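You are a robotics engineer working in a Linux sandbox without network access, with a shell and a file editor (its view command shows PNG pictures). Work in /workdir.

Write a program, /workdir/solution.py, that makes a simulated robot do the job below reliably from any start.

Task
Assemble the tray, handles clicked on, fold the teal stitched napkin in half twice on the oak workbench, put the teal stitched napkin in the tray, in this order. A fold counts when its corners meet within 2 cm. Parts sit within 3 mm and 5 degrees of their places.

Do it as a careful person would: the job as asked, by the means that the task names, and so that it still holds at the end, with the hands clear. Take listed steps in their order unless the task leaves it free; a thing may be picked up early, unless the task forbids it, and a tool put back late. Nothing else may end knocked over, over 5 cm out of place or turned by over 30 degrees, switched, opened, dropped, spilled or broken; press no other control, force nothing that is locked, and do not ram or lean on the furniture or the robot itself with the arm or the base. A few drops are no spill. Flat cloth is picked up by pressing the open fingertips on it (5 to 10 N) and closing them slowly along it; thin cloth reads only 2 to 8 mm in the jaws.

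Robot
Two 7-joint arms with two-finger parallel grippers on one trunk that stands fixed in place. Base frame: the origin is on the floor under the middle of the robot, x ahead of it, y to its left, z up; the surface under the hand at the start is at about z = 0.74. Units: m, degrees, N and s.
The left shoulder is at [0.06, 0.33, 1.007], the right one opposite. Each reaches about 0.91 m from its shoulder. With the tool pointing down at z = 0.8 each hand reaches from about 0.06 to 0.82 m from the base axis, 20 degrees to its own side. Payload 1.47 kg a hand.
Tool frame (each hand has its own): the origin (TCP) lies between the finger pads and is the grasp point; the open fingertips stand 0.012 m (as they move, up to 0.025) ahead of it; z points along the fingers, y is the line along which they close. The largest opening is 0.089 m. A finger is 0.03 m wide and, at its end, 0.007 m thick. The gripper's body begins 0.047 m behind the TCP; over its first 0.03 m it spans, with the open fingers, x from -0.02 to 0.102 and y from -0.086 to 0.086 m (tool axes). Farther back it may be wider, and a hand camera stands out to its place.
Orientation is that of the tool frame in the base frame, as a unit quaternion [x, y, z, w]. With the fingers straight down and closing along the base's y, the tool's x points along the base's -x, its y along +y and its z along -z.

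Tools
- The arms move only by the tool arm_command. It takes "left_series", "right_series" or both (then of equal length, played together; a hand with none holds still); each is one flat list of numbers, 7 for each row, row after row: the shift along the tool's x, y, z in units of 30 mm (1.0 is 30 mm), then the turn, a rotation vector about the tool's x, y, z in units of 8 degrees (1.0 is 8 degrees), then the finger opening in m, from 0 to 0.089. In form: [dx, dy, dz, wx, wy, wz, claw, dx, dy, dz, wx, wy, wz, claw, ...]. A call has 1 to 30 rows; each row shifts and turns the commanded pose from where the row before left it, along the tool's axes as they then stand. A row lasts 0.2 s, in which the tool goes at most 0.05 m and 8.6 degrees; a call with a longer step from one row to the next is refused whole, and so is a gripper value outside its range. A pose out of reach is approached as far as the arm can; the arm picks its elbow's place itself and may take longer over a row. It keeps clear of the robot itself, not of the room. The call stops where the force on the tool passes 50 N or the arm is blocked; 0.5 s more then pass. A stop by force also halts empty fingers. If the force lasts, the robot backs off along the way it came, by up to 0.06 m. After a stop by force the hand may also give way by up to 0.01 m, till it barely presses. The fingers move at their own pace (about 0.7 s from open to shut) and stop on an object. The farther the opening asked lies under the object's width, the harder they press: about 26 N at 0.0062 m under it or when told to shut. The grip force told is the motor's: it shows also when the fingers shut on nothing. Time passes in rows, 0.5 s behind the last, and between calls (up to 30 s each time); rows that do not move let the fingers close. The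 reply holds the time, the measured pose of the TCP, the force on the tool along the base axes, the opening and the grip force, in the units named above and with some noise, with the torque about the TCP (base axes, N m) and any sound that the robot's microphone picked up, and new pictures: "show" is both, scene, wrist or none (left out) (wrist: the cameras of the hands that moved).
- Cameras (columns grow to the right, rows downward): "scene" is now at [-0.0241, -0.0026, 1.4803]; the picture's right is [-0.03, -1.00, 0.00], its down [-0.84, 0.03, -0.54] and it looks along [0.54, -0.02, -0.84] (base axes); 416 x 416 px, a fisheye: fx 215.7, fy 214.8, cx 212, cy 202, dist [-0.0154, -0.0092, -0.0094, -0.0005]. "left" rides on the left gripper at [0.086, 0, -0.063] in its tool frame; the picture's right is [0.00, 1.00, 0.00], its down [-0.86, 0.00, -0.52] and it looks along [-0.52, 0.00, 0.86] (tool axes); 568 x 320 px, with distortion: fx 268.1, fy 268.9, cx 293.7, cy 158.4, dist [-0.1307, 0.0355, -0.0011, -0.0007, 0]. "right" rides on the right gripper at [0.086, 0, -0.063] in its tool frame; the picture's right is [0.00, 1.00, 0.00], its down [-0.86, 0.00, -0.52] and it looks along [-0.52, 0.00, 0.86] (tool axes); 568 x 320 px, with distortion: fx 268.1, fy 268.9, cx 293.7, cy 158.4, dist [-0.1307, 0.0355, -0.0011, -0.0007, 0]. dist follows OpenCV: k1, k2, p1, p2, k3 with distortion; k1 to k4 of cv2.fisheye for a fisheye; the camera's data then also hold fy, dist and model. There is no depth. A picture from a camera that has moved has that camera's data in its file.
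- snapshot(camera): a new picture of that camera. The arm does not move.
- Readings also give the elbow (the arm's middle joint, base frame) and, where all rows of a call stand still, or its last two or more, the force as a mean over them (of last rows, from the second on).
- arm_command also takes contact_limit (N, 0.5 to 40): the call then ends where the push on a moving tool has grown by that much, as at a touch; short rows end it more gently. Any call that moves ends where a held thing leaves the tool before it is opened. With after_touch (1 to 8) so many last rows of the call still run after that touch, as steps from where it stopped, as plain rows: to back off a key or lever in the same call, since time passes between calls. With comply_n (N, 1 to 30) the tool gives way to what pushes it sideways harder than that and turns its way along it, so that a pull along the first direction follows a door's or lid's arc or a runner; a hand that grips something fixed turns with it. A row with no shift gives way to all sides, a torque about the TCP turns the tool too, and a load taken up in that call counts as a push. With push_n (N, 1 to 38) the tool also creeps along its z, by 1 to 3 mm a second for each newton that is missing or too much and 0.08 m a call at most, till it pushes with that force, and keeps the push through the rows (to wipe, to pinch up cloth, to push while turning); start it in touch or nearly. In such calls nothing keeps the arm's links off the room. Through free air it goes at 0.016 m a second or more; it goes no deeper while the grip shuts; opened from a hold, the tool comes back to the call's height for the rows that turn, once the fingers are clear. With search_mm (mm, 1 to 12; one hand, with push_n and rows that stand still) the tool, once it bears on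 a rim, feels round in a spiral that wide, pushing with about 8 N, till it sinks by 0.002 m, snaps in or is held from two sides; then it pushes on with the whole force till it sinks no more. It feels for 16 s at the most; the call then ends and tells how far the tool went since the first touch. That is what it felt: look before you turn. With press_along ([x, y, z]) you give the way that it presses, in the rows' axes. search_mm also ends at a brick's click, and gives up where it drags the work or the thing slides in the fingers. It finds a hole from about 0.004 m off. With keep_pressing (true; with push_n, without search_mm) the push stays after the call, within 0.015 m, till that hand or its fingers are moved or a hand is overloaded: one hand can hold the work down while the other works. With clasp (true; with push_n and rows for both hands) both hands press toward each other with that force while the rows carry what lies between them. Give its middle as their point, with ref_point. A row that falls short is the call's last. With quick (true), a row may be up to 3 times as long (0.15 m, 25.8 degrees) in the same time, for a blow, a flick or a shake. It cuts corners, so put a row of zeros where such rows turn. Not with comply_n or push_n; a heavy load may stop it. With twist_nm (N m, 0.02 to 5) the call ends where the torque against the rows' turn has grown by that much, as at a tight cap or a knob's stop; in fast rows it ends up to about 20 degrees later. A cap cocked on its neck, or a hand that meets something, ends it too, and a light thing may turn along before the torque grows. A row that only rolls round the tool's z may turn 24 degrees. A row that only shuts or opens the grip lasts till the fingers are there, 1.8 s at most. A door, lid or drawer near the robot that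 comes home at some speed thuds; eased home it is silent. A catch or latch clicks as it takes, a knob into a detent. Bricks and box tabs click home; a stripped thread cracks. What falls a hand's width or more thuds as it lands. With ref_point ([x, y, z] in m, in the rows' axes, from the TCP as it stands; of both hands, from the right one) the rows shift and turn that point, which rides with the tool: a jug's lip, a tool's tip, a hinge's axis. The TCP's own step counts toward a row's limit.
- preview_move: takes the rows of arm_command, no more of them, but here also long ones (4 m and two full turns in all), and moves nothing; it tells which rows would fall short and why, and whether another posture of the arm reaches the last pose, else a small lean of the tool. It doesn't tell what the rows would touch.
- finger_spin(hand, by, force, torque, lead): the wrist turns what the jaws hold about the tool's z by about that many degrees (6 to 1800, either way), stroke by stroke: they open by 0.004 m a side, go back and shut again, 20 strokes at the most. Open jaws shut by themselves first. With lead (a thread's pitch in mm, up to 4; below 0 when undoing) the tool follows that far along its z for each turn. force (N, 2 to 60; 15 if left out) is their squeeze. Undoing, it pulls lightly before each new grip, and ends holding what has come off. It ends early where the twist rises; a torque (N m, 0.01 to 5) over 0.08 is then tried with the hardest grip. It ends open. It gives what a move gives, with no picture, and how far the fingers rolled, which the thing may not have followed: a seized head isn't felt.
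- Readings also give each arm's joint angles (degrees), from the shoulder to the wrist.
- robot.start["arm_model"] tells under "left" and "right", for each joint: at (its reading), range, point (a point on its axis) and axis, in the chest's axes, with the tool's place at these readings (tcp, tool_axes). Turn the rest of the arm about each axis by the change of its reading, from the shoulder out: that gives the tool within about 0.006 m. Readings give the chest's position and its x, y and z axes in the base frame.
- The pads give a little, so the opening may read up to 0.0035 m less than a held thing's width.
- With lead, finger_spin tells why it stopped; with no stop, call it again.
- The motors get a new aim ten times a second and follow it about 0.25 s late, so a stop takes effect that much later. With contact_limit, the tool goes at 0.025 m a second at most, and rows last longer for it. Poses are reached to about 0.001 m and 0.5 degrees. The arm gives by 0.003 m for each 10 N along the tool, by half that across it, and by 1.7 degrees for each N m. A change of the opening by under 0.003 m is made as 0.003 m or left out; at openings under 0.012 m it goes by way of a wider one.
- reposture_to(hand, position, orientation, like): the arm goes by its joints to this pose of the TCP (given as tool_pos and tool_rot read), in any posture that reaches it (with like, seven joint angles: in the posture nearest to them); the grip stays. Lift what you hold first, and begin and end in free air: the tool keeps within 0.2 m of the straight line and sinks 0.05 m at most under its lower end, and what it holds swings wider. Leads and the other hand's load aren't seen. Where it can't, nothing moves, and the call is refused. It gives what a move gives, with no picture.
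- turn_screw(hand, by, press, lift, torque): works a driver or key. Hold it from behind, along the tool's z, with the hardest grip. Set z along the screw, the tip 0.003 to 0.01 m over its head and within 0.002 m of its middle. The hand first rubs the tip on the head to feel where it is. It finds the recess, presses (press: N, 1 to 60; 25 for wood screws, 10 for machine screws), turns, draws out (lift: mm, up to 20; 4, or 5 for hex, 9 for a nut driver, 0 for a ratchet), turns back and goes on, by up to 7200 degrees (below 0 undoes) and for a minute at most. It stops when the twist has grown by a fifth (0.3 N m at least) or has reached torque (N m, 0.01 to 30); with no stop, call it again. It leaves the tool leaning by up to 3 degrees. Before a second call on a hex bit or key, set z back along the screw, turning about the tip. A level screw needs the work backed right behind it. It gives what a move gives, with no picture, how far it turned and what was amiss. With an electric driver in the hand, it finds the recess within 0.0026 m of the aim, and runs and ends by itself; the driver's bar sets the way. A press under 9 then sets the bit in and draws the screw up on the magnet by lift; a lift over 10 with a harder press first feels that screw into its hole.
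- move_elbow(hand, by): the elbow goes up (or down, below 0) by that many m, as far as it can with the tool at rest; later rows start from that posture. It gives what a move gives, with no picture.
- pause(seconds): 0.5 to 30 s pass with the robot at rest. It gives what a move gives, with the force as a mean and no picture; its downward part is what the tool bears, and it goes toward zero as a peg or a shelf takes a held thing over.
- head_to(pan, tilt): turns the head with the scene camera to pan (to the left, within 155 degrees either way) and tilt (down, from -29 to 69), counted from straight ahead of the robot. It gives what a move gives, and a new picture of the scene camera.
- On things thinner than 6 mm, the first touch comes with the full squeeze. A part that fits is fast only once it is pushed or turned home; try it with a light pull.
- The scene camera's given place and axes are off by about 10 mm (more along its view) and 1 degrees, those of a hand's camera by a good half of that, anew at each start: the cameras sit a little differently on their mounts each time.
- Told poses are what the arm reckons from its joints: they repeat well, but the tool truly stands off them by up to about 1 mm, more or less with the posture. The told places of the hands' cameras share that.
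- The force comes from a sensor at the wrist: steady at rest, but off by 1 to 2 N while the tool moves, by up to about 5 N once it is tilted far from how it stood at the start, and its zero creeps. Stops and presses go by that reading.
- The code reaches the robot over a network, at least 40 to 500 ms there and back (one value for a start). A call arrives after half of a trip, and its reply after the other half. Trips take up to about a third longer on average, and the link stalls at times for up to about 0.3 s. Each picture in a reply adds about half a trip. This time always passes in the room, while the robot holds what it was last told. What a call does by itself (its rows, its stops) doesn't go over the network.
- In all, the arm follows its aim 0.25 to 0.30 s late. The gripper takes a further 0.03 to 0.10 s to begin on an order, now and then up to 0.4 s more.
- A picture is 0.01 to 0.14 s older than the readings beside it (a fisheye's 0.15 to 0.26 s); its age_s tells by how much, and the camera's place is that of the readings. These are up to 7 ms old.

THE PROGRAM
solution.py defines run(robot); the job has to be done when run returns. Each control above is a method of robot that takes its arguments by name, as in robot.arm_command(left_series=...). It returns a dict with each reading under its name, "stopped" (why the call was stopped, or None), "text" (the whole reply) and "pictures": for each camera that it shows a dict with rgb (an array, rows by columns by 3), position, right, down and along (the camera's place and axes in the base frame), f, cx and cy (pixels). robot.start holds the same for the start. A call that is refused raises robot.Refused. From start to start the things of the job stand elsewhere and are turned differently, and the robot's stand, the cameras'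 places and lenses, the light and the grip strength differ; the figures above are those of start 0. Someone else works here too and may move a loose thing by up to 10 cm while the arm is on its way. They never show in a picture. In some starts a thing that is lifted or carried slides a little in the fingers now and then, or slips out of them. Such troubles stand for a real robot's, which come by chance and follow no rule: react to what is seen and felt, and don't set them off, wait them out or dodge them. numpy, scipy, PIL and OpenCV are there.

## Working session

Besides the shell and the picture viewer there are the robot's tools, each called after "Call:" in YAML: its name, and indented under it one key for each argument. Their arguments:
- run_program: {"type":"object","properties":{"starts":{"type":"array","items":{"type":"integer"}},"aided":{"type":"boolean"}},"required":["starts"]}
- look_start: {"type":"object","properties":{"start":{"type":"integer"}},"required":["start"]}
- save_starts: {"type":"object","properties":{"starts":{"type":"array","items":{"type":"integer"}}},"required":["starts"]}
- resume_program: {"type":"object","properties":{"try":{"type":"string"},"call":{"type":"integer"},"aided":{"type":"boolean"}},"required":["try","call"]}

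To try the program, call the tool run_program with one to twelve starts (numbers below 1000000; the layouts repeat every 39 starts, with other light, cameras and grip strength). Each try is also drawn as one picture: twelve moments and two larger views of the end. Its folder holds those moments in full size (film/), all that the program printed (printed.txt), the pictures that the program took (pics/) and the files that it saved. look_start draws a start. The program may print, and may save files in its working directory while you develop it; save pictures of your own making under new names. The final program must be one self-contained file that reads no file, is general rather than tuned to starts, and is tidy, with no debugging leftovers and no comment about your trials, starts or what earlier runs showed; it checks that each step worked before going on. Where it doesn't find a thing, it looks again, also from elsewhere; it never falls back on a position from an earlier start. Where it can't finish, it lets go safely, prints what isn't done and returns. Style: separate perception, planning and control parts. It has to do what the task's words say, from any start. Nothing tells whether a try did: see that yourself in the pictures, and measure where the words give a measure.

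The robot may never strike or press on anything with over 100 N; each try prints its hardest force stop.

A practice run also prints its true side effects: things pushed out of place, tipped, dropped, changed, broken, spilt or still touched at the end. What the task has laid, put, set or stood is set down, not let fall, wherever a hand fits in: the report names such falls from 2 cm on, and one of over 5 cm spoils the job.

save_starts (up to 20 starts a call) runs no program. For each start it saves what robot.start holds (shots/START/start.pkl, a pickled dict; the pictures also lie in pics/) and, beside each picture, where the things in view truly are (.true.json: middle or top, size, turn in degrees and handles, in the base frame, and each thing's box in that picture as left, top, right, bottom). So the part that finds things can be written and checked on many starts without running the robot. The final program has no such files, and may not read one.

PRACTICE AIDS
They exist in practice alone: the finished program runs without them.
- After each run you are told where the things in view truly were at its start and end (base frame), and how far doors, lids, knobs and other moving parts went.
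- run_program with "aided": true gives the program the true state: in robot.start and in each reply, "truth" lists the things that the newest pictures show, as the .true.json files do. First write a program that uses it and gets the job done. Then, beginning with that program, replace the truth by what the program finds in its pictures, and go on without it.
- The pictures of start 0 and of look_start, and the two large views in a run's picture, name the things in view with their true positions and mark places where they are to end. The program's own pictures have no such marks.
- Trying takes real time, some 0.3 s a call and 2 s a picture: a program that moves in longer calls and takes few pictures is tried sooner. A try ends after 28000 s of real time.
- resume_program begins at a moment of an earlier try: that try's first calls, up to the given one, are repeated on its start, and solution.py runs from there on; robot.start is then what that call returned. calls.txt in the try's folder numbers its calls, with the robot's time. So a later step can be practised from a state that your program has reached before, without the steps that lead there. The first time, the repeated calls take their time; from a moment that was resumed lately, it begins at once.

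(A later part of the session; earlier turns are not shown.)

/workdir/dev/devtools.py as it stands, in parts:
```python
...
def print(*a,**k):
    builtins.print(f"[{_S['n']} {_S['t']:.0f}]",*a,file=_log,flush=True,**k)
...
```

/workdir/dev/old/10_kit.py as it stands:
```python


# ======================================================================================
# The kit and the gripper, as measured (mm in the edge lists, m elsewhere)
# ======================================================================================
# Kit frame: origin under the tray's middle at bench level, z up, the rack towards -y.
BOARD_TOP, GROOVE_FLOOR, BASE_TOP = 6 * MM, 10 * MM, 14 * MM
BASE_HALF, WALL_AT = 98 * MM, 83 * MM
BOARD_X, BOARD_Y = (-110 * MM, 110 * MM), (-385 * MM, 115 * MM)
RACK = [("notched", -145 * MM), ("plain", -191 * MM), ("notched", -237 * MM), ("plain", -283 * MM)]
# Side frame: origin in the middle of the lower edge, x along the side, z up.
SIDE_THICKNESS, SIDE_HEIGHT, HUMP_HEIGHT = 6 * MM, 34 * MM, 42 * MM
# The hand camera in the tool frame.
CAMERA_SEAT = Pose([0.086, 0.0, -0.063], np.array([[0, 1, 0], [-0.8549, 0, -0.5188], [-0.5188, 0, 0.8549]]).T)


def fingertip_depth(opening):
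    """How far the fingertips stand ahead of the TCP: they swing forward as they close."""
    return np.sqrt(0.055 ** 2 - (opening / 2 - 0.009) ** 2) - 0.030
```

View /workdir/v.png

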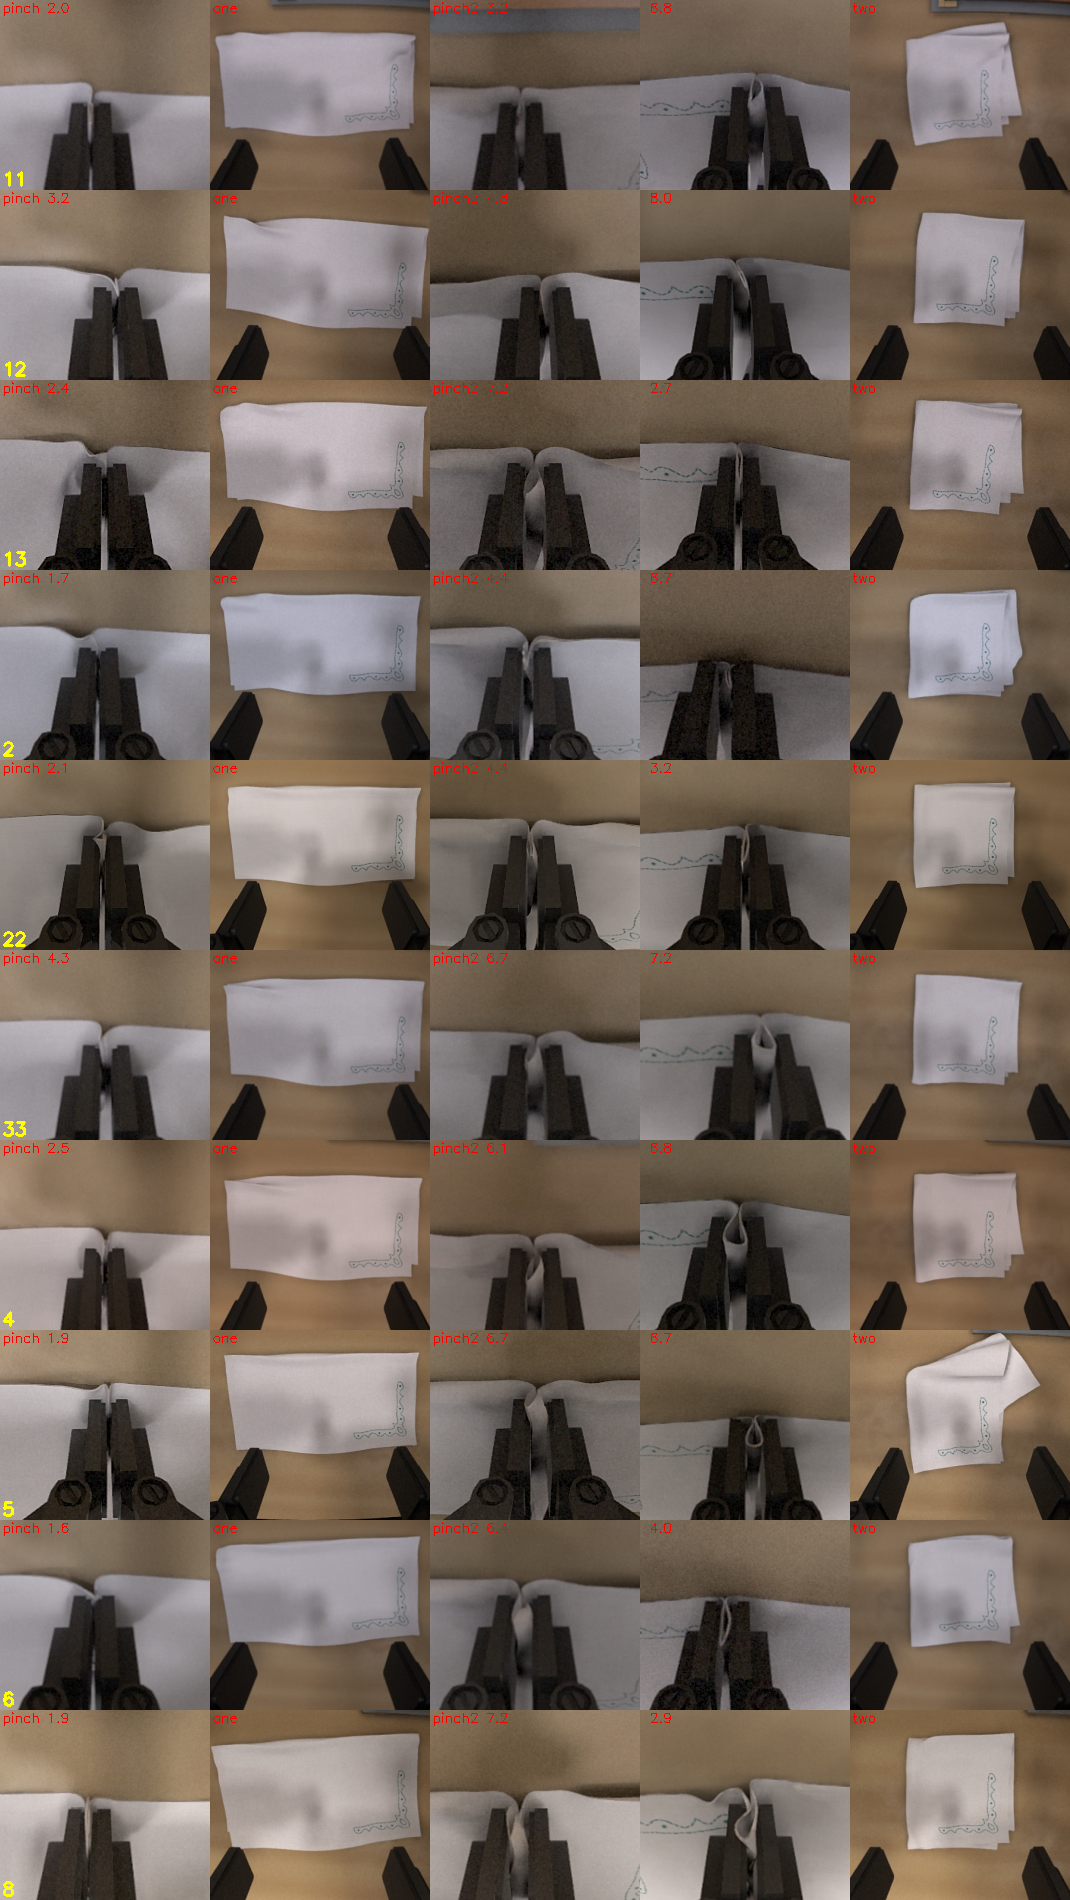

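```bash
cd /workdir && cat dev/sq.sh; grep -h RESULT runs/044_start*/log.txt | head -0; for d in runs/044_start*; do echo $d; grep -h -E "RESULT|variant|VAR" $d/log.txt; done; python3 - <<'E'
import pickle,glob
f=sorted(glob.glob('runs/044_start22/*'))
print(f[:30])
E
```

```text
#!/bin/bash
# sq.sh run name : print results and stack the sequence pictures
for d in runs/$1_start*; do echo "== ${d##*_}"; grep -hE "\] (S |R |VARIANT|RESULT|CRASH)" $d/log.txt | sed 's/^\[[0-9 ]*\] //; s/, /,/g; s/^S *//; s/VARIANT//; s/dict//g' | cut -c1-200; done
python3 - <<P
import cv2,glob,numpy as np
ims=[]
for f in sorted(glob.glob('runs/$1_start*/${2:-seq1}.png')):
    im=cv2.imread(f); cv2.putText(im,f.split('start')[1].split('/')[0],(2,im.shape[0]-5),0,0.6,(0,255,255),2); ims.append(im)
if ims:
    W=max(i.shape[1] for i in ims); cv2.imwrite('v.png',np.vstack([np.pad(i,((0,0),(0,W-i.shape[1]),(0,0))) for i in ims]))
P
runs/044_start0
[0 0] VARIANT a=dict(op=0.022),b=dict(op=0.05)
[17 46] RESULT1 [[1, 0], [96, 95]] 33 w [2.0, 0.0] in [-8, 12, -9, 13] hang [-116, -114, -140, -138]
    K=Cn(robot); v=variant(); K.start(); K.fold1(**v['a']); K.fold2(**v['b']); cv2.imwrite('seq1.png',np.hstack(K.ims))
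runs/044_start11
[0 0] VARIANT a=dict(op=0.06,first=0.03),b=dict(op=0.06,first=0.03)
[22 59] RESULT1 [[-3, -6], [6, -7]] 10 w [2.0, 2.9] in [-25, 36, -30, 30] hang [-101, -94, -99, -98]
[49 123] RESULT2 40 [-104, 38] [[-8, -15], [5, 3], [-10, -8], [13, 19]] 25 w [3.2, 6.8] hang [-120, -110, -121, -102]
runs/044_start12
[0 0] VARIANT a=dict(op=0.03),b=dict(op=0.04)
[17 51] RESULT1 [[-1, -13], [14, -14]] 15 w [3.2, 1.9] in [-13, 17, -13, 15] hang [-110, -106, -114, -128]
[39 106] RESULT2 25 [-104, 53] [[3, 0], [-4, -1], [-8, -9], [9, 9]] 29 w [4.8, 8.0] hang [-110, -119, -121, -103]
runs/044_start13
[0 0] VARIANT a=dict(op=0.03),b=dict(op=0.06)
[17 46] RESULT1 [[-3, -13], [15, -14]] 13 w [2.4, 2.7] in [-12, 22, -13, 9] hang [-118, -104, -113, -126]
[39 106] RESULT2 41 [-95, 57] [[4, -2], [0, 0], [-17, -12], [14, 14]] 21 w [7.2, 2.7] hang [-100, -107, -120, -90]
runs/044_start2
[0 0] VARIANT a=dict(op=0.026),b=dict(op=0.04)
[17 42] RESULT1 [[-7, -5], [-1, -5]] 11 w [1.7, 1.7] in [-10, 15, -7, 15] hang [-116, -112, -118, -117]
[39 96] RESULT2 48 [-102, 37] [[0, -30], [6, 19], [-9, 1], [4, 10]] 21 w [4.4, 6.7] hang [-131, -110, -126, -106]
runs/044_start22
[0 0] VARIANT a=dict(op=0.05,first=0.026),b=dict(op=0.06,first=0.03)
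[22 71] RESULT1 [[2, -2], [2, -2]] 11 w [2.1, 3.2] in [-25, 28, -22, 27] hang [-103, -102, -103, -104]
[49 134] RESULT2 19 [-95, 51] [[-5, -10], [9, 4], [-7, -2], [3, 7]] 15 w [4.4, 3.2] hang [-110, -99, -112, -101]
runs/044_start3
[0 0] VARIANT a=dict(op=0.06,first=0.03),b=dict(op=0.06,first=0.03)
    K=Cn(robot); v=variant(); K.start(); K.fold1(**v['a']); K.fold2(**v['b']); cv2.imwrite('seq1.png',np.hstack(K.ims))
runs/044_start33
[0 0] VARIANT a=dict(op=0.034),b=dict(op=0.05)
[17 49] RESULT1 [[3, -7], [13, -7]] 11 w [4.3, 2.0] in [-13, 19, -15, 17] hang [-110, -109, -111, -125]
[39 99] RESULT2 23 [-102, 57] [[0, -6], [2, 0], [-9, -5], [7, 11]] 21 w [6.7, 7.2] hang [-110, -108, -118, -99]
runs/044_start4
[0 0] VARIANT a=dict(op=0.034),b=dict(op=0.06)
[17 43] RESULT1 [[1, -9], [15, -9]] 11 w [2.5, 2.1] in [-16, 21, -13, 16] hang [-109, -109, -113, -128]
[39 97] RESULT2 40 [-99, 47] [[2, -2], [4, 5], [-15, -17], [9, 14]] 23 w [6.1, 6.8] hang [-105, -104, -121, -94]
runs/044_start5
[0 0] VARIANT a=dict(op=0.026),b=dict(op=0.05)
[17 45] RESULT1 [[3, 0], [-2, 0]] 11 w [1.9, 2.4] in [-9, 14, -9, 14] hang [-116, -118, -119, -117]
[39 106] RESULT2 128 [-108, -6] [[19, -69], [12, 59], [-40, -44], [10, 54]] 26 w [6.7, 6.7] hang [-125, -104, -125, -108]
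runs/044_start6
[0 0] VARIANT a=dict(op=0.022),b=dict(op=0.06)
[17 45] RESULT1 [[1, 0], [-2, -1]] 11 w [1.6, 2.0] in [-9, 13, -8, 15] hang [-115, -102, -118, -116]
[39 108] RESULT2 25 [-92, 51] [[-11, -14], [7, 3], [1, 9], [3, 3]] 15 w [6.4, 4.0] hang [-116, -100, -102, -100]
runs/044_start8
[0 0] VARIANT a=dict(op=0.07,first=0.034),b=dict(op=0.07,first=0.034)
[22 60] RESULT1 [[23, 5], [10, 3]] 13 w [1.9, 4.8] in [-35, 33, -31, 31] hang [-92, -110, -96, -103]
[49 128] RESULT2 40 [-87, 57] [[-7, -17], [14, 17], [-7, -6], [0, 7]] 15 w [7.2, 2.9] hang [-104, -90, -105, -96]
['runs/044_start22/calls.txt', 'runs/044_start22/film', 'runs/044_start22/film.png', 'runs/044_start22/log.txt', 'runs/044_start22/meta.jsonl', 'runs/044_start22/pics', 'runs/044_start22/printed.txt', 'runs/044_start22/seq1.png', 'runs/044_start22/solution.py']
```

```bash
cd /workdir && cat src/00_head.py src/10_kit.py src/50_control.py dev/devtools.py
```

```text
"""Assemble the napkin tray, click its handles on, fold the napkin twice and lay it in the tray.

Lengths are in metres and angles in degrees; the outlines of parts are listed in millimetres.
"""
import functools
import itertools

import cv2
import numpy as np
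from scipy.ndimage import map_coordinates
from scipy.optimize import least_squares
from scipy.spatial.transform import Rotation

MM = 0.001
X, Y, Z = np.eye(3)
RANDOM = np.random.default_rng(0)


class Failed(Exception):
    """The job cannot go on."""


class Mishap(Exception):
    """One attempt at a step went wrong; the step may be tried again."""


# ======================================================================================
# Geometry
# ======================================================================================
def length(v):
    return np.linalg.norm(v, axis=-1)


def unit(v):
    return np.asarray(v, float) / np.maximum(length(v), 1e-12)[..., None]


def rotation(vector):
    return cv2.Rodrigues(np.asarray(vector, float))[0]


def rotation_vector(matrix):
    return Rotation.from_matrix(matrix).as_rotvec()


def turn(axis, degrees):
    return rotation(unit(axis) * np.radians(degrees))


def wrap(degrees):
    return (degrees + 180.0) % 360.0 - 180.0


def heading(v):
    return np.degrees(np.arctan2(v[1], v[0]))


def direction(degrees):
    return np.array([np.cos(np.radians(degrees)), np.sin(np.radians(degrees)), 0.0])


def angle_between(a, b):
    return np.degrees(np.arccos(np.clip(unit(a) @ unit(b), -1.0, 1.0)))


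def at_level(point, z):
    return np.array([point[0], point[1], z])


class Pose:
    """A rigid frame: position p and axes R (columns)."""

    def __init__(self, p=(0, 0, 0), R=np.eye(3)):
        self.p, self.R = np.array(p, float), np.array(R, float)

    def __matmul__(self, other):
        return Pose(self.p + self.R @ other.p, self.R @ other.R)

    def __call__(self, points):
        return np.asarray(points, float) @ self.R.T + self.p

    def inv(self):
        return Pose(-self.R.T @ self.p, self.R.T)

    def shifted(self, shift):
        return Pose(self.p + shift, self.R)

    def raised(self, height):
        return self.shifted(Z * height)

    def turned(self, axis, degrees, about=None):
        about = self.p if about is None else about
        R = turn(axis, degrees)
        return Pose(about + R @ (self.p - about), R @ self.R)

    def nudged(self, six):
        """This pose after a small shift and turn given in its own axes."""
        return self @ Pose(six[:3], rotation(six[3:6]))

    def reversed(self):
        """This pose turned half round about its own z."""
        return Pose(self.p, self.R * [-1, -1, 1])

    def upright(self):
        return Pose(self.p, turn(Z, self.yaw))

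    @property
    def yaw(self):
        return heading(self.R[:, 0])

    @property
    def tilt(self):
        return angle_between(self.R[:, 2], Z)


def tool_axes(facing, pitch=0.0):
    """Fingers down, the camera's side towards `facing`; pitch swings the fingertips that way."""
    return turn(Z, facing) @ np.diag([1.0, -1.0, -1.0]) @ turn(Y, pitch)


class Box:
    """A solid block between two corners (mm) of a frame."""

    def __init__(self, frame, corner, opposite):
        corner, opposite = np.array(corner) * MM, np.array(opposite) * MM
        self.pose, self.half = frame @ Pose((corner + opposite) / 2), np.abs(opposite - corner) / 2
        self.to_own, extent = self.pose.inv(), np.abs(self.pose.R) @ self.half
        self.low, self.high = self.pose.p - extent, self.pose.p + extent

    def distance(self, points):
        """How far the points are outside the block; below zero inside it."""
        excess = np.abs(self.to_own(points)) - self.half
        return length(np.maximum(excess, 0.0)) + np.minimum(excess.max(-1), 0.0)

    def hides(self, eye, points):
        start = self.to_own(eye)
        step = self.to_own(points) - start
        step[np.abs(step) < 1e-9] = 1e-9
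        near, far = (-self.half - start) / step, (self.half - start) / step
        enter, leave = np.minimum(near, far).max(-1), np.maximum(near, far).min(-1)
        return (enter < leave) & (enter > 0) & ((1 - enter) * length(step) > 2 * MM)

    def skin(self, spacing):
        ticks = [np.linspace(-h, h, int(np.ceil(2 * h / spacing)) + 1) for h in self.half]
        grid = np.stack(np.meshgrid(*ticks), -1).reshape(-1, 3)
        return self.pose(grid[(np.abs(grid) > self.half - 1e-9).any(1)])


def hidden_by(boxes, eye, points):
    hidden = np.zeros(np.shape(points)[:-1], bool)
    for box in boxes:
        hidden |= box.hides(eye, points)
    return hidden


def keeps_clear(points, boxes, margin):
    """Whether all the points are at least the margin away from all the boxes."""
    low, high = points.min(0) - margin, points.max(0) + margin
    return not any((box.low < high).all() and (box.high > low).all() and box.distance(points).min() < margin
                   for box in boxes)


# ======================================================================================
# Models of the gripper and of the tray kit
# ======================================================================================
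BENCH_LEVEL = 0.74
WIDE_OPEN = 0.089
CAMERA_SEAT = Pose([0.086, 0.0, -0.063], np.array([[0, 1, 0], [-0.8549, 0, -0.5188], [-0.5188, 0, 0.8549]]).T)


def fingertip_depth(opening):
    """How far the fingertips stand ahead of the TCP: they swing forward as they close."""
    return np.sqrt(0.055 ** 2 - (opening / 2 - 0.009) ** 2) - 0.030


def finger_boxes(tool, opening):
    tip, inner = fingertip_depth(opening) / MM, opening / 2 / MM
    steps = [(15, 7, tip, tip - 17), (15, 11.5, tip - 17, tip - 40), (17, 25, tip - 40, tip - 57), (19, 38, tip - 57, -47)]
    return [Box(tool, (-half, side * inner, front), (half, side * (inner + thickness), back))
            for half, thickness, front, back in steps for side in (-1, 1)]


def body_boxes(tool):
    return [Box(tool, (-20, -86, -47), (20, 86, -77)), Box(tool, (20, -50, -47), (106, 50, -90)),
            Box(tool, (-48, -60, -77), (55, 60, -270))]


@functools.lru_cache(maxsize=64)
def gripper_outline(opening):
    """Points on the gripper's surface, in the tool frame."""
    return np.concatenate([box.skin(5 * MM) for box in finger_boxes(Pose(), opening)]
                          + [box.skin(20 * MM) for box in body_boxes(Pose())])


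class Part:
    """A side or a handle. Its frame: the middle of its lower edge, x along it, z up."""

    SHAPES = {
        "plain side": [((-98, -3, 0), (98, 3, 34))],
        "notched side": [((-98, -3, 0), (98, 3, 34)), ((22.5, -3, 34), (46, 3, 42)), ((-46, -3, 34), (-22.5, 3, 42))],
        "handle": [((-22, -5, 0), (22, 5, 14)), ((14.5, -2.5, 14), (19.5, 2.5, 33)),
                   ((-19.5, -2.5, 14), (-14.5, 2.5, 33)), ((-17, -2.5, 30.5), (17, 2.5, 35.5))]}

    def __init__(self, kind, pose, place=None):
        self.kind, self.pose, self.place = kind, pose, place
        self.fitted = self.held = False
        self.outline = np.concatenate([box.skin(6 * MM) for box in self.boxes(Pose())])
        self.thickness = 10 * MM if kind == "handle" else 6 * MM
        self.centre = Z * 17 * MM

    def boxes(self, pose=None):
        return [Box(pose or self.pose, *corners) for corners in self.SHAPES[self.kind]]

    @property
    def middle(self):
        return self.pose(self.centre)


class Kit:
    """The parts board with all that is on it. Its frame: under the tray's middle, the rack towards -y."""

    BOARD, BASE = ((-110, -385, 0), (110, 115, 6)), ((-106, -106, 6), (106, 106, 14))
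    RACK, LEVELS = (-145, -191, -237, -283), (0, 6, 10, 14)
    FLOOR, WALL_AT, WALL_TOP = 14 * MM, 83 * MM, 44 * MM
    SEATS = (Pose([0, 0.083, 0.034]), Pose([0, -0.083, 0.034]))

    def __init__(self, pose):
        self.pose, self.handles = pose, []
        orders = [("plain side", self.RACK[1], 90), ("plain side", self.RACK[3], -90),
                  ("notched side", self.RACK[0], 180), ("notched side", self.RACK[2], 0)]
        self.sides = [Part(kind, pose @ Pose([0, y * MM, 6 * MM]),
                           Pose(R=turn(Z, yaw)) @ Pose([0, -self.WALL_AT, 10 * MM])) for kind, y, yaw in orders]

    @property
    def level(self):
        return self.pose.p[2]

    @property
    def parts(self):
        return self.sides + self.handles

    def move_to(self, pose):
        """Take a new estimate of the frame; what rests on the board goes with it."""
        board, change, self.pose = Box(self.pose, *self.BOARD), pose @ self.pose.inv(), pose
        for part in self.parts:
            if not part.held and board.distance(at_level(part.middle, self.level)) < 5 * MM:
                part.pose = change @ part.pose

    def floors(self):
        bench = Box(Pose([0, 0, self.level]), (-2000, -2000, -200), (2000, 2000, 0))
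        return [bench, Box(self.pose, *self.BOARD), Box(self.pose, *self.BASE)]

    def settled(self, part, pose):
        """The pose, lifted out of the floor under it if it sinks in a little."""
        points = self.pose.inv()(pose(part.outline)) / MM
        x, y = np.abs(points[:, 0]), points[:, 1]
        floor = np.select([np.maximum(x, np.abs(y)) < 96, (x < 108) & (y > -383) & (y < 113)], [14, 6], 0)
        return pose.raised(np.clip((floor - points[:, 2]).max(), 0.0, 2.5) * MM)

    def uprights(self, without=None):
        blocks = [((47 * a, y + 3.6 * b, 6), (63 * a, y + 8.8 * b, 18))
                  for y in self.RACK for a in (-1, 1) for b in (-1, 1)]
        pegs = [((32 * a, -338, 6), (64 * a, -332, 22)) for a in (-1, 1)]
        return ([Box(self.pose, *corners) for corners in blocks + pegs]
                + [box for part in self.parts if part is not without for box in part.boxes()])

    def solids(self, without=None):
        return self.floors() + self.uprights(without)


# ======================================================================================
# Control
# ======================================================================================
SAG = 0.02  # how far a held part may slide down in the fingers unnoticed


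class Link:
    """The robot's controls, and what it last told."""

    def __init__(self, robot):
        self.robot, self.readings, self.arms, self.heard = robot, dict(robot.start), [], ""

    def call(self, control, **arguments):
        try:
            reply = getattr(self.robot, control)(**arguments)
        except self.robot.Refused as refusal:
            raise Mishap(f"{control} was refused: {refusal}") from None
        self.readings.update(reply)
        self.heard = reply.get("heard", "")
        for arm in self.arms:
            arm.follow_load(reply["stopped"] or "")
        return reply

    def play(self, rows_of, **options):
        """Run each hand's rows, all together. Tells whether they ended at a touch."""
        count = len(next(iter(rows_of.values())))
        for first in range(0, count, 30):
            series = {f"{arm.hand}_series": np.ravel(rows[first:first + 30]).tolist() for arm, rows in rows_of.items()}
            reply = self.call("arm_command", **series, **options)
            stopped = reply["stopped"] or ""
            if "as much as was asked" in stopped:
                return True
            if stopped:
                raise Mishap(stopped)
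        return False

    def move(self, goals_of, step=0.045, rest=0, tries=1, **options):
        """Take each hand through its goals, in step with the other; tells whether that ended at a touch."""
        paths = {arm: [arm.pose] for arm in goals_of}
        for goals in zip(*goals_of.values()):
            count = max(len(arm.reach.between(paths[arm][-1], goal, step)) for arm, goal in zip(paths, goals))
            for arm, goal in zip(paths, goals):
                paths[arm] += arm.reach.between(paths[arm][-1], goal, step, count)
        touched = self.play({arm: arm.rows(path) + arm.still(rest) for arm, path in paths.items()}, **options)
        if touched or "push_n" in options or all(arm.is_at(path[-1]) for arm, path in paths.items()):
            return touched
        if not tries:
            raise FellShort("the arm fell short of a pose")
        return self.move({arm: path[-1:] for arm, path in paths.items()}, step, rest, tries - 1, **options)


class FellShort(Mishap):
    pass


class Arm:
    """One arm with its gripper and its camera."""

    def __init__(self, link, hand):
        self.link, self.hand = link, hand
        self.reach, self.lens = Reach(link.readings, hand), Lens()
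        self.opening = min(WIDE_OPEN, self.width)
        self.load = self.grasp = None
        link.arms.append(self)

    def read(self, name):
        return self.link.readings[f"{self.hand}_{name}"]

    @property
    def pose(self):
        return Pose(self.read("tool_pos"), Rotation.from_quat(self.read("tool_rot")).as_matrix())

    @property
    def force(self):
        return np.array(self.read("force"))

    @property
    def width(self):
        return self.read("grip_width")

    @property
    def is_wound_up(self):
        return abs(self.read("joint angles")[2]) > 60

    def is_at(self, goal):
        return length(goal.p - self.pose.p) < 0.012 and length(rotation_vector(goal.R @ self.pose.R.T)) < 0.06

    def boxes(self):
        return finger_boxes(self.pose, self.width) + body_boxes(self.pose)

    def outline(self, sag=0.0):
        """Points on the gripper and on the part that it holds, were that to slide down by `sag`, in the tool frame."""
        points = gripper_outline(round(max(self.opening, self.width), 3))
        if not self.load:
            return points
        held = self.grasp.tool.inv()(self.load.outline)
        return np.r_[points, held, held - sag * self.pose.R[2]]

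    def take_load(self, part, grasp):
        self.load, self.grasp, part.held = part, grasp, True

    def give_up_load(self):
        part, self.load = self.load, None
        part.held = any(arm.load is part for arm in self.link.arms)

    def follow_load(self, stopped):
        """Keep the held part's pose up to date, and notice when it is gone."""
        if self.load:
            part = self.load
            part.pose = self.pose @ self.grasp.tool.inv()
            if "left the tool" in stopped or self.width < self.grasp.width / 2:
                self.give_up_load()
                if not part.held:
                    part.pose = part.pose.raised(BENCH_LEVEL + 0.015 - part.middle[2])
                raise Mishap(f"a {part.kind} slipped out of the fingers")

    def rows(self, path):
        changes = [a.inv() @ b for a, b in zip(path, path[1:])]
        return [[*(change.p / 0.03), *(np.degrees(rotation_vector(change.R)) / 8.0), self.opening] for change in changes]

    def still(self, count):
        return [[0.0] * 6 + [self.opening]] * count

    def move(self, *goals, **options):
        return self.link.move({self: goals}, **options)

    def line_up(self, goal):
        """Go to the goal and take out what is left of the error across the bench."""
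        for _ in range(3):
            self.move(goal, step=0.012, rest=2)
            if np.abs(goal.p - self.pose.p)[:2].max() < 0.55 * MM:
                break

    def feel_towards(self, goal, force, step=3 * MM):
        """Go slowly towards the goal; tells whether the tool touched something on the way."""
        return self.move(goal, step=step, contact_limit=force)

    def press_down(self, force, *goals, rest=4, step=0.5 * MM):
        """Push straight down with the force, while sliding through the goals if there are any."""
        self.move(*goals, step=step, rest=rest, push_n=force, press_along=(self.pose.R.T @ -Z).tolist())

    def grip(self, opening):
        self.opening = float(np.clip(opening, 0.0, WIDE_OPEN))
        self.link.play({self: self.still(1)})

    def reposture(self, goal):
        """Go to the pose with the elbow up and the wrist in the middle of its range."""
        like = np.clip(self.reach.angles(goal), *self.reach.limits.T)
        self.link.call("reposture_to", hand=self.hand, position=goal.p.tolist(),
                       orientation=Rotation.from_matrix(goal.R).as_quat().tolist(), like=like.tolist())

    def look(self):
        picture = self.link.call("snapshot", camera=self.hand)["pictures"][self.hand]
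        return View(picture, self.lens, self.width)


class Workplace:
    """Both arms and the head at the bench, with what is known to stand on it."""

    def __init__(self, robot):
        self.link = Link(robot)
        self.left, self.right = Arm(self.link, "left"), Arm(self.link, "right")
        self.head_lens, self.kit = Lens(), None

    def other(self, arm):
        return self.right if arm is self.left else self.left

    def solids(self, without=None):
        return self.kit.solids(without) if self.kit else []

    def parking(self, arm):
        return Pose([0.48, 0.52 * np.sign(arm.reach.shoulder[1]), BENCH_LEVEL + 0.24], tool_axes(0))

    def park(self, arm):
        self.travel(arm, self.parking(arm))

    def travel(self, arm, goal, rest=0):
        """Go to the goal clear of everything."""
        solids = self.solids(arm.load) + self.other(arm).boxes()
        if not arm.load and arm.is_wound_up:
            self.unwind(arm)
        try:
            arm.move(*plan_route(arm.reach, arm.pose, goal, arm.outline(SAG), solids), rest=rest)
        except FellShort:
            if arm.load:
                raise
            self.unwind(arm)
            arm.move(*plan_route(arm.reach, arm.pose, goal, arm.outline(), solids), rest=rest)

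    def unwind(self, arm):
        """Rise into free air and bring the elbow back up."""
        high = Pose(at_level(arm.pose.p, max(arm.pose.p[2], BENCH_LEVEL + 0.2)), arm.pose.R)
        try:
            arm.move(high)
        except FellShort:
            pass
        outward = at_level(arm.pose.p - arm.reach.shoulder, 0.0)
        above = arm.reach.shoulder + unit(outward) * np.clip(length(outward), 0.4, 0.6)
        arm.reposture(Pose(at_level(above, high.p[2]), tool_axes(heading(outward))))

    def look_at(self, arm, target, distance, facing=None, slant=0.0, aside=0.0):
        facing = heading(target - arm.reach.shoulder) if facing is None else facing
        arm.opening = arm.opening if arm.load else WIDE_OPEN
        pose = plan_view(arm.reach, arm.outline(SAG), self.solids(arm.load), target, distance, facing, slant, aside)
        self.travel(arm, pose, rest=2)
        return arm.look()

    def look_twice(self, arm, target, distance, facing=None, slant=0.0):
        """Two views of the target, from its left and its right."""
        return [self.look_at(arm, target, distance, facing, slant, way * 0.27 * distance) for way in (-1, 1)]

    def overview(self, pan=0.0, tilt=55.0):
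        self.link.call("head_to", pan=pan, tilt=tilt)
        self.link.call("pause", seconds=0.5)
        return View(self.link.call("snapshot", camera="scene")["pictures"]["scene"], self.head_lens)

# ---- development only ----
import sys, builtins, pickle, time, os, json, traceback, functools
_log=open('log.txt','w'); _S={'n':0,'t':0.0,'truth':[],'meta':{}}
def print(*a,**k):
    builtins.print(f"[{_S['n']} {_S['t']:.0f}]",*a,file=_log,flush=True,**k)
def truth(name): return [t for t in _S['truth'] if name in t['name']]
def mm(v): return np.round(np.asarray(v)*1000,1).tolist()
def fp(p): return None if p is None else f"{mm(p.p)} yaw {p.yaw:.1f} tilt {p.tilt:.1f}"
def mm6(p): return f"{mm(p.p)} {np.degrees(rotation_vector(p.R)).round(2).tolist()}"
def variant():
    import fcntl
    with open('/workdir/dev/queue.txt','r+') as f:
        fcntl.flock(f,fcntl.LOCK_EX); ls=f.read().split('\n'); f.seek(0); f.truncate(); f.write('\n'.join(ls[1:]))
    print('VARIANT',ls[0]); return eval('dict('+ls[0]+')')
_known=('stopped','text','clock','pictures','truth','chest position','chest axes','head pan, tilt','arm_model')
class Recorder:
    def __init__(s,robot):
        s.r=robot; s.Refused=robot.Refused; s.start=dict(robot.start)
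        if 'arm_model' not in s.start: s.start['arm_model']=pickle.load(open('/workdir/shots/0/start.pkl','rb'))['arm_model']
        _S['truth']=s.start.get('truth',[]); s.meta=open('meta.jsonl','w')
    def __getattr__(s,name):
        def f(**k):
            _S['n']+=1
            try: r=getattr(s.r,name)(**k)
            except s.Refused as e: print('REFUSED',name,e); raise
            _S['t']=r.get('clock',_S['t'])
            if r.get('pictures'): _S['truth']=r.get('truth',[])
            odd={q:v for q,v in r.items() if q not in _known and not q.startswith(('left_','right_')) and 'joints allow' not in q and q!='taken' and not q.startswith('stopped in')}
            opts={q:v for q,v in k.items() if not q.endswith('series') and q not in('press_along','like','orientation')}
            hands=[h for h in('left','right') if h+'_series' in k or k.get('hand')==h]
            if name!='snapshot': print('  .',name[:5],opts or '',*[f"{h[0]}{mm(r[h+'_tool_pos'])} F{r[h+'_force']} w{r[h+'_grip_width']*1000:.1f} J{np.round(r[h+'_joint angles']).astype(int).tolist()}".replace(', ',',') for h in hands],(r['stopped'] or '')[:90])
            if odd: print('ODD',odd,opts)
            s.meta.write(json.dumps(dict(n=_S['n'],name=name,t=_S['t'],w={h:r.get(h+'_grip_width') for h in('left','right')},truth=r.get('truth') if r.get('pictures') else None))+'\n'); s.meta.flush()
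            return r
        return f
def trace(owner,name,after=None,before=None):
    g=globals(); fn=g[name] if owner is None else getattr(owner,name)
    @functools.wraps(fn)
    def w(*a,**k):
        b=before and before(*a,**k)
        if b: print('>',name,b)
        t=time.process_time(); r=fn(*a,**k)
        if after:
            try: print('<',name,after(r,*a,**k),f'({time.process_time()-t:.1f}s)')
            except Exception: print('trace error',traceback.format_exc()[-300:])
        return r
    if owner is None: g[name]=w
    else: setattr(owner,name,w)
def near_truth(name,p):
    ts=truth(name)
    if not ts: return 'no truth'
    t=min(ts,key=lambda t:length(np.array(t['centre'])-p)); return f"err {mm(p-np.array(t['centre']))} true yaw {t['yaw']} tilt {t['tilt']}"
def keep_state(place,tag):
    pickle.dump(dict(kit=place.kit and (place.kit.pose.p,place.kit.pose.R,[(q.kind,q.pose.p,q.pose.R,q.fitted) for q in place.kit.parts]),lens={a:(l.error,l.bench_colour) for a,l in(('left',place.left.lens),('right',place.right.lens),('scene',place.head_lens))}),open(f'state_{tag}.pkl','wb'))
trace(None,'calibrate',lambda r,v,kit,d:f"{mm(v[0].lens.error[:3])} {np.degrees(v[0].lens.error[3:]).round(2)} share {r[1]:.2f} {near_truth('napkin tray',r[0](Z*0.010))} yaw {r[0].yaw:.2f}")
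trace(None,'fit_tray',lambda r,v,kit,*a,**k:f"share {r[1]:.2f} d {mm(r[0].p-kit.pose.p)} {r[0].yaw:.2f} {near_truth('napkin tray',r[0](Z*0.010))}")
trace(None,'fit_standing_side',lambda r,v,side,*a,**k:f"share {r[1]:.2f} {fp(r[0])} {near_truth(side.kind.split()[0],r[0](Z*(0.017 if 'plain' in side.kind else 0.021)))}")
trace(None,'find_side',lambda r,v,side,*a,**k:f"score {r[1]:.2f} {fp(r[0])} {near_truth(side.kind.split()[0],r[0](Z*(0.017 if 'plain' in side.kind else 0.021)))}")
trace(None,'find_handle',lambda r,*a,**k:r and f"{fp(r)} {near_truth('handle',r(Z*0.018))}")
_fh=fit_handle
def fit_handle(patches,guess,*doubt):
    r=_fh(patches,guess,*doubt)
    if sys._getframe(1).f_code.co_name!='<genexpr>': print('< fit_handle',f"cost {r[2]:.0f} share {r[1]:.2f} d {mm6(guess.inv()@r[0])} {near_truth('handle',r[0](Z*0.018))}")
    return r
trace(None,'plan_fitting',lambda r,reach,part,*a:r and f"{part.kind} tip {mm(r[0].tool(Z*0.0245))} lean {angle_between(r[0].tool.R[:,2],-Z):.0f} tilt {r[1].tilt:.0f} spare {reach.spare(r[1]@r[0].tool)*1000:.0f} roll {reach.roll(part.pose@r[0].tool):.0f} {reach.roll(r[1]@r[0].tool):.0f} goal {mm((r[1]@r[0].tool).p)}")
trace(None,'plan_loose_grasp',lambda r,reach,part,*a:r and f"{r[1]} w {mm(r[0].width)} op {mm(r[0].opening)} tip {mm(r[0].tool(Z*fingertip_depth(r[0].width)))} z {r[0].tool.R[:,2].round(2)} roll {reach.roll(part.pose@r[0].tool):.0f}")
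trace(None,'plan_drag',lambda r,*a:f"{mm(r[0].p)} {r[0].R[:,2].round(2)} {mm(r[1])}")
trace(None,'plan_spot',lambda r,*a:mm(r))
trace(TrayBuilder,'is_home',lambda r,s,p:f"{r} {p.kind} {fp((s.kit.pose@p.place).inv()@p.pose)}")
trace(TrayBuilder,'sound',lambda r,s,p:f"{mm(s.arm.pose.p[2]-_S['z0']-0.007)}",lambda s,p:_S.update(z0=(p@s.arm.grasp.tool).p[2]))
trace(TrayBuilder,'lower',lambda r,s,p,h:f"off {mm(s.arm.pose.p-h.p)}",lambda s,p,h:f"{mm(s.arm.pose.p-h.p)} rot {np.degrees(rotation_vector(s.arm.pose.R@h.R.T)).round(2)}")
trace(TrayBuilder,'slide_in',lambda r,s,w,k:f"{r} {w.round(1)}")
TrayBuilder.ATTEMPTS=4
trace(TrayBuilder,'survey',lambda r,s:keep_state(s.place,'survey'))
trace(TrayBuilder,'fit_sides',lambda r,s:keep_state(s.place,'sides'))
trace(TrayBuilder,'fit_handles',lambda r,s:keep_state(s.place,'handles'))
_run=run
def run(robot):
    try: (globals().get('experiment') or _run)(Recorder(robot))
    except Exception: print('CRASH',traceback.format_exc())
    print('END')
```

```bash
cd /workdir && ls runs | sed 's/_start.*//' | uniq -c | tail -18 | tr '\n' ';'; echo; python3 - <<'E'
import json
for s in (22,6,12):
    L=[json.loads(l) for l in open(f'runs/044_start{s}/meta.jsonl')]
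    T=[t for m in L if m['truth'] for t in m['truth'] if 'napkin' in t['name'] and 'teal' in t['name']]
    if s==22: print(T[0]); print(T[-1])
    print([[round((c[2]-0.74)*1000,1) for c in t['own_corners']] for t in (T[0],T[len(T)//2],T[-1])])
E
ls -la dev/x_n*.py dev/x_p*.py | awk '{print $5,$8,$9}' | tr '\n' ';'; for r in 030 031 032 035 036 037; do echo "== $r"; grep -h -E "RESULT" runs/${r}_start*/log.txt runs/${r}_start*/printed.txt 2>/dev/null | cut -c1-150 | head -12; done
```

```text
      1 027;      1 028;      1 029;     10 030;     12 031;     10 032;      1 033;      3 034;      5 035;      6 036;      1 037;      8 038;      6 039;      8 040;      8 041;     12 042;      6 043;     12 044;
{'name': 'teal stitched napkin', 'centre': [0.551, 0.112, 0.741], 'corners': [[0.426, 0.227, 0.741], [0.438, -0.017, 0.743], [0.685, -0.008, 0.741], [0.673, 0.236, 0.742]], 'top_z': 0.743, 'own_corners': [[0.685, -0.008, 0.741], [0.673, 0.236, 0.742], [0.426, 0.227, 0.741], [0.438, -0.017, 0.743]], 'lies_open': 1.0}
{'name': 'teal stitched napkin', 'centre': [0.386, 0.119, 0.743], 'corners': [[0.318, 0.18, 0.752], [0.33, 0.052, 0.741], [0.448, 0.063, 0.749], [0.445, 0.179, 0.749]], 'top_z': 0.755, 'own_corners': [[0.33, 0.052, 0.741], [0.338, 0.054, 0.741], [0.324, 0.067, 0.741], [0.321, 0.061, 0.745]], 'lies_open': 0.28}
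[[1.0, 2.0, 1.0, 3.0], [1.0, 1.0, 2.0, 4.0], [1.0, 1.0, 1.0, 5.0]]
[[1.0, 2.0, 1.0, 3.0], [1.0, 1.0, 2.0, 4.0], [1.0, 1.0, 1.0, 6.0]]
[[1.0, 2.0, 1.0, 3.0], [1.0, 1.0, 1.0, 2.0], [1.0, 3.0, 1.0, 4.0]]
933 14:43 dev/x_n1.py;2583 16:34 dev/x_n10.py;2085 16:50 dev/x_n11.py;1957 17:06 dev/x_n12.py;2713 14:51 dev/x_n2.py;1925 14:55 dev/x_n3.py;3103 15:04 dev/x_n4.py;3107 15:10 dev/x_n5.py;3940 15:17 dev/x_n6.py;5244 15:24 dev/x_n7.py;1020 15:33 dev/x_n8.py;1030 15:48 dev/x_n9.py;1479 15:01 dev/x_p.py;1248 19:02 dev/x_p1.py;1164 19:15 dev/x_p2.py;1631 19:50 dev/x_p3.py;2194 19:56 dev/x_p4.py;250 18:34 dev/x_push.py;== 030
RESULT1 [[1.0, -9.0], [16.0, -11.0]] 0.756
RESULT2 19.7 [[-99, 55, -2], [-101, 54, -3], [-102, 62, -2], [-91, 71, 0]] 0.765
RESULT3 28.6 [[-91, 44, -2], [-65, 47, -3], [-91, 55, -3], [-74, 67, -1]] 0.768
RESULT1 [[-3.0, -2.0], [0.0, -2.0]] 0.75
RESULT2 39.7 [[-115, 30, -3], [-89, 60, -3], [-110, 40, -3], [-85, 55, 0]] 0.761
RESULT3 74.1 [[-55, -42, -3], [-41, -64, -3], [-42, -52, -3], [18, -55, -3]] 0.768
RESULT1 [[-11.0, -3.0], [-2.0, -4.0]] 0.755
RESULT2 19.6 [[-102, 61, -2], [-97, 57, -3], [-104, 62, -1], [-85, 67, 2]] 0.761
RESULT3 20.4 [[-53, 58, -2], [-49, 51, -3], [-55, 57, -1], [-35, 61, 1]] 0.765
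RESULT1 [[-10.0, -14.0], [15.0, -14.0]] 0.751
RESULT2 24.8 [[-100, 54, -2], [-102, 52, -3], [-105, 54, -1], [-86, 70, -2]] 0.76
RESULT3 27.2 [[-82, 58, 4], [-60, 52, -3], [-87, 55, 4], [-69, 70, 1]] 0.764
== 031
RESULT1 [[-17.0, -8.0], [-6.0, -8.0]] 0.756
RESULT2 12.5 [[-103, 65, -3], [-99, 57, -3], [-105, 68, -3], [-96, 62, 3]] 0.765
RESULT3 18.0 [[-87, 58, -3], [-85, 52, -3], [-86, 62, -1], [-69, 57, 3]] 0.767
RESULT1 [[-1.0, 0.0], [-2.0, -2.0]] 0.753
RESULT2 175.6 [[-121, 100, -3], [-85, 85, 6], [-107, -75, -3], [-91, 56, 15]] 0.773
RESULT3 151.5 [[-35, 71, -1], [-46, 66, 14], [-56, -79, -3], [-40, 47, 15]] 0.776
RESULT1 [[-1.0, 3.0], [-5.0, 2.0]] 0.75
RESULT2 11.3 [[-102, 50, -2], [-94, 56, -3], [-103, 57, -2], [-94, 58, 3]] 0.76
RESULT3 22.8 [[-53, 51, 0], [-49, 57, -3], [-48, 56, -1], [-32, 60, 3]] 0.77
RESULT1 [[-15.0, -7.0], [-2.0, -7.0]] 0.755
RESULT2 11.0 [[-97, 64, -2], [-93, 63, -3], [-101, 69, -1], [-90, 69, 2]] 0.765
RESULT3 9.5 [[-45, 70, -2], [-43, 71, -3], [-48, 69, -1], [-39, 66, 2]] 0.765
== 032
RESULT1 [[14.0, 0.0], [12.0, -1.0]] 0.763
RESULT2 23.4 [[-98, 49, -2], [-90, 71, -3], [-103, 56, -2], [-95, 71, 0]] 0.794
RESULT3 23.8 [[-100, 31, -2], [-95, 50, -3], [-100, 42, -3], [-91, 53, -1]] 0.793
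RESULT1 [[5.0, -2.0], [10.0, -2.0]] 0.758
RESULT2 27.7 [[-99, 58, -3], [-92, 62, -3], [-118, 64, -3], [-93, 76, -2]] 0.792
RESULT3 52.5 [[-99, 50, -2], [-99, 48, -3], [-95, 79, -3], [-65, 88, -2]] 0.769
RESULT1 [[1.0, -2.0], [0.0, -3.0]] 0.761
RESULT2 12.2 [[-88, 71, -1], [-86, 66, -3], [-94, 63, -3], [-90, 59, 0]] 0.78
RESULT3 69.9 [[-103, -7, 0], [-100, -14, -3], [-100, -20, -2], [-77, 46, -2]] 0.782
RESULT1 [[-2.0, -2.0], [5.0, -2.0]] 0.755
RESULT2 19.9 [[-92, 67, -3], [-85, 61, -4], [-99, 75, -3], [-91, 80, -1]] 0.77
RESULT3 24.2 [[-92, 53, -3], [-77, 60, -3], [-101, 57, -3], [-93, 64, -3]] 0.765
== 035
== 036
== 037
```

```bash
cd /workdir && for r in 030 031 032; do echo "=== $r"; d=$(ls -d runs/${r}_start* | head -1); awk '/^def experiment|^def run\(robot\)|^def fold2|    def fold2/{p=1} p' $d/solution.py | tail -32 | cut -c1-260 > /tmp/e_$r.txt; done; tail -22 /tmp/e_031.txt; for d in runs/031_start*; do echo $d; grep -h -E "RESULT[12]|VARIANT|pinch" $d/log.txt $d/printed.txt | cut -c1-140 | head -6; done | head -60
```

```text
=== 030
=== 031
=== 032
    def top(n,c): C=K.top(n,c); return C,nap_rect(pickle.load(open(n+'.pkl','rb')))
    C=K.start(); T=K.T; op=v['op']; kw={k:v[k] for k in('lean','ze','rel','mode')}
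    for t in range(4):
        C=K.C(); N=K.flat(C); e=N.R[:,1]
        G=[tip_pose(((C[a]+C[b])/2-s*e*v['b']-N.R[:,0]*v['sh'])*[1,1,0]+Z*0.7415,heading(s*e),0,op) for a,b,s in((0,1,1),(2,3,-1))]
        K.pinch([L,R],G,op,9); d=N.inv()(K.C())-N.inv()(C); print('S pinch',np.round(d[:,:2]*1000).astype(int).tolist())
        if max(abs(d[0,0]+d[1,0]),abs(d[2,0]+d[3,0]))<0.008 or t==3: break
        L.opening=R.opening=op+0.01; K.play([L,R],[[0]*6+[w] for w in np.arange(0.012,op+0.0101,0.004)],push_n=6); K.mv([L,R],[[A.pose.shifted(Z*0.02)] for A in (L,R)])
    save('p1l',L.look()); save('p1r',R.look())
    mv=K.carrier([L,R],N,v['ten']); mv([N.shifted(Z*0.03)],step=0.015,rest=2); d=N.inv()(K.C())-N.inv()(C); print('S tent',np.round(d[:,:2]*1000).astype(int).tolist(),L.width,R.width)
    F1=Pose([0.41,T[1]+0.245,0.7415]); lay3(K,[L,R],N.shifted(Z*0.03),F1,0.112,over=0.02,**kw)
    R.reposture(K.PR); C,(c,w,h,a)=top('w1',F1([-0.04,0,0])); print('RESULT1',[mm((C[a]-C[b]))[:2].tolist() for a,b in((0,1),(2,3))],K.topz)
    F0=K.strip(C); op=v['op2']
    F0=F0.shifted(-F0.R[:,0]*v['sh2']); arms=[L]; G=[tip_pose(F0([0,v['off'],0]),heading(-F0.R[:,1])+v['psi'],0,op)]
    firm(K,arms,G,op); print('S pinch',K.rel(F0,K.C()-C+F0.p))
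    F1=Pose([0.45,T[1]+0.215,0.7435]); lay3(K,arms,F0,F1,0.112,**kw)
    C,(c,w,h,a)=top('w2',F1([-0.04,0,0])); print('RESULT2',spread(C),K.rel(F1),K.topz)
    op=v['op3']; S=Pose(c,turn(Z,a)); k=S.inv()(C)
    F0=S@Pose([w/2-0.022,0,0]); off=v['off3']; F1=Pose([0.45,T[1]+0.215,0.7435])
    firm(K,[L],[tip_pose(F0([0,off,0]),a+90,0,op)],op); print('S pinch',K.rel(F0,K.C()-C+F0.p))
    lay3(K,[L],F0,F1,0.108,**kw)
    C,_=top('w3',F1([-0.04,0,0])); print('RESULT3',spread(C),K.rel(F1),K.topz)
runs/031_start0
VARIANT op=0.045,ten=0.0,sh=0.003
S pinch [[-17, 1], [24, 1], [-19, 0], [22, 1]]
RESULT1 [[-17.0, -8.0], [-6.0, -8.0]] 0.756
S pinch [[-25, 6, 0], [-24, 8, 0], [21, 7, 0], [21, 7, 0]]
RESULT2 12.5 [[-103, 65, -3], [-99, 57, -3], [-105, 68, -3], [-96, 62, 3]] 0.765
S pinch [[19, 4, 0], [19, 3, 0], [20, 4, 0], [22, 3, 0]]
runs/031_start1
VARIANT op=0.062,ten=0.0015,sh=0.0015
S pinch [[-26, 0], [32, 3], [-27, 0], [29, 3]]
RESULT1 [[-1.0, 0.0], [-2.0, -2.0]] 0.753
S pinch [[-24, 5, 0], [-26, 6, 0], [17, 1, 0], [24, 6, 1]]
RESULT2 175.6 [[-121, 100, -3], [-85, 85, 6], [-107, -75, -3], [-91, 56, 15]] 0.773
S pinch [[10, -5, 0], [17, -6, 4], [1, 4, 0], [20, -4, 1]]
runs/031_start11
VARIANT op=0.04,ten=0.003,sh=0.0015
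S pinch [[-17, 0], [22, 2], [-19, 0], [21, 2]]
RESULT1 [[-1.0, 3.0], [-5.0, 2.0]] 0.75
S pinch [[-22, 3, 0], [-23, 4, 0], [19, 4, 0], [31, 9, 1]]
RESULT2 11.3 [[-102, 50, -2], [-94, 56, -3], [-103, 57, -2], [-94, 58, 3]] 0.76
S pinch [[14, -8, 0], [13, -8, 0], [16, -6, 0], [17, -2, -1]]
runs/031_start12
VARIANT op=0.04,ten=0.0015,sh=0.003
S pinch [[-18, -1], [25, 2], [-18, 0], [20, 3]]
RESULT1 [[-15.0, -7.0], [-2.0, -7.0]] 0.755
S pinch [[-24, 6, -1], [-25, 9, 0], [22, 9, -1], [24, 9, 0]]
RESULT2 11.0 [[-97, 64, -2], [-93, 63, -3], [-101, 69, -1], [-90, 69, 2]] 0.765
S pinch [[22, 5, 0], [21, 5, 0], [26, 5, 0], [23, 0, 0]]
runs/031_start13
VARIANT op=0.045,ten=0.0015,sh=0.0015,b=0.028
S pinch [[-19, -1], [24, 3], [-23, -1], [21, 3]]
RESULT1 [[-5.0, -4.0], [-6.0, -4.0]] 0.759
S pinch [[-22, 3, 0], [-26, 4, 0], [26, 7, 0], [24, 6, 0]]
RESULT2 23.2 [[-102, 58, -2], [-93, 55, -3], [-96, 78, -3], [-89, 71, 1]] 0.762
S pinch [[13, -1, 0], [12, 0, 0], [13, 0, 0], [20, -1, 0]]
runs/031_start2
VARIANT op=0.045,ten=0.0015,sh=0.0015,b=0.014
S pinch [[-19, 0], [22, 1], [-20, -1], [22, 1]]
RESULT1 [[4.0, 3.0], [-5.0, 1.0]] 0.752
S pinch [[-20, 0, 0], [-20, 1, 0], [25, 13, 0], [28, 15, 0]]
RESULT2 74.7 [[-120, 27, -3], [-86, 79, -3], [-133, 21, -3], [-88, 71, -1]] 0.766
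S pinch [[17, -1, 0], [13, -4, 0], [17, -1, 0], [15, -5, 0]]
runs/031_start22
VARIANT op=0.04,ten=0.0,sh=0.0
S pinch [[-17, -1], [21, -1], [-18, -1], [25, -1]]
RESULT1 [[1.0, -2.0], [3.0, -2.0]] 0.749
S pinch [[-19, -3, 0], [-26, 4, -1], [22, -4, 0], [23, -5, 0]]
RESULT2 25.2 [[-101, 57, -1], [-90, 67, -3], [-104, 46, -2], [-95, 54, 2]] 0.757
S pinch [[13, -3, 0], [11, -3, 0], [20, 0, 1], [19, -4, 0]]
runs/031_start24
VARIANT op=0.045,ten=0.0015,sh=0.0045
S pinch [[-15, 0], [25, 3], [-19, 0], [23, 3]]
S pinch [[-25, 5], [23, 1], [-19, 4], [23, 1]]
RESULT1 [[-15.0, -4.0], [-19.0, -4.0]] 0.749
S pinch [[-20, 6, -1], [-28, 12, 0], [12, 5, -1], [31, 17, 1]]
RESULT2 29.1 [[-100, 70, -3], [-96, 53, -4], [-118, 72, -3], [-96, 56, 2]] 0.768
runs/031_start26
VARIANT op=0.045,ten=0.0,sh=0.0
S pinch [[-18, 0], [26, 2], [-20, 0], [21, 3]]
RESULT1 [[-4.0, -2.0], [-4.0, -3.0]] 0.753
```

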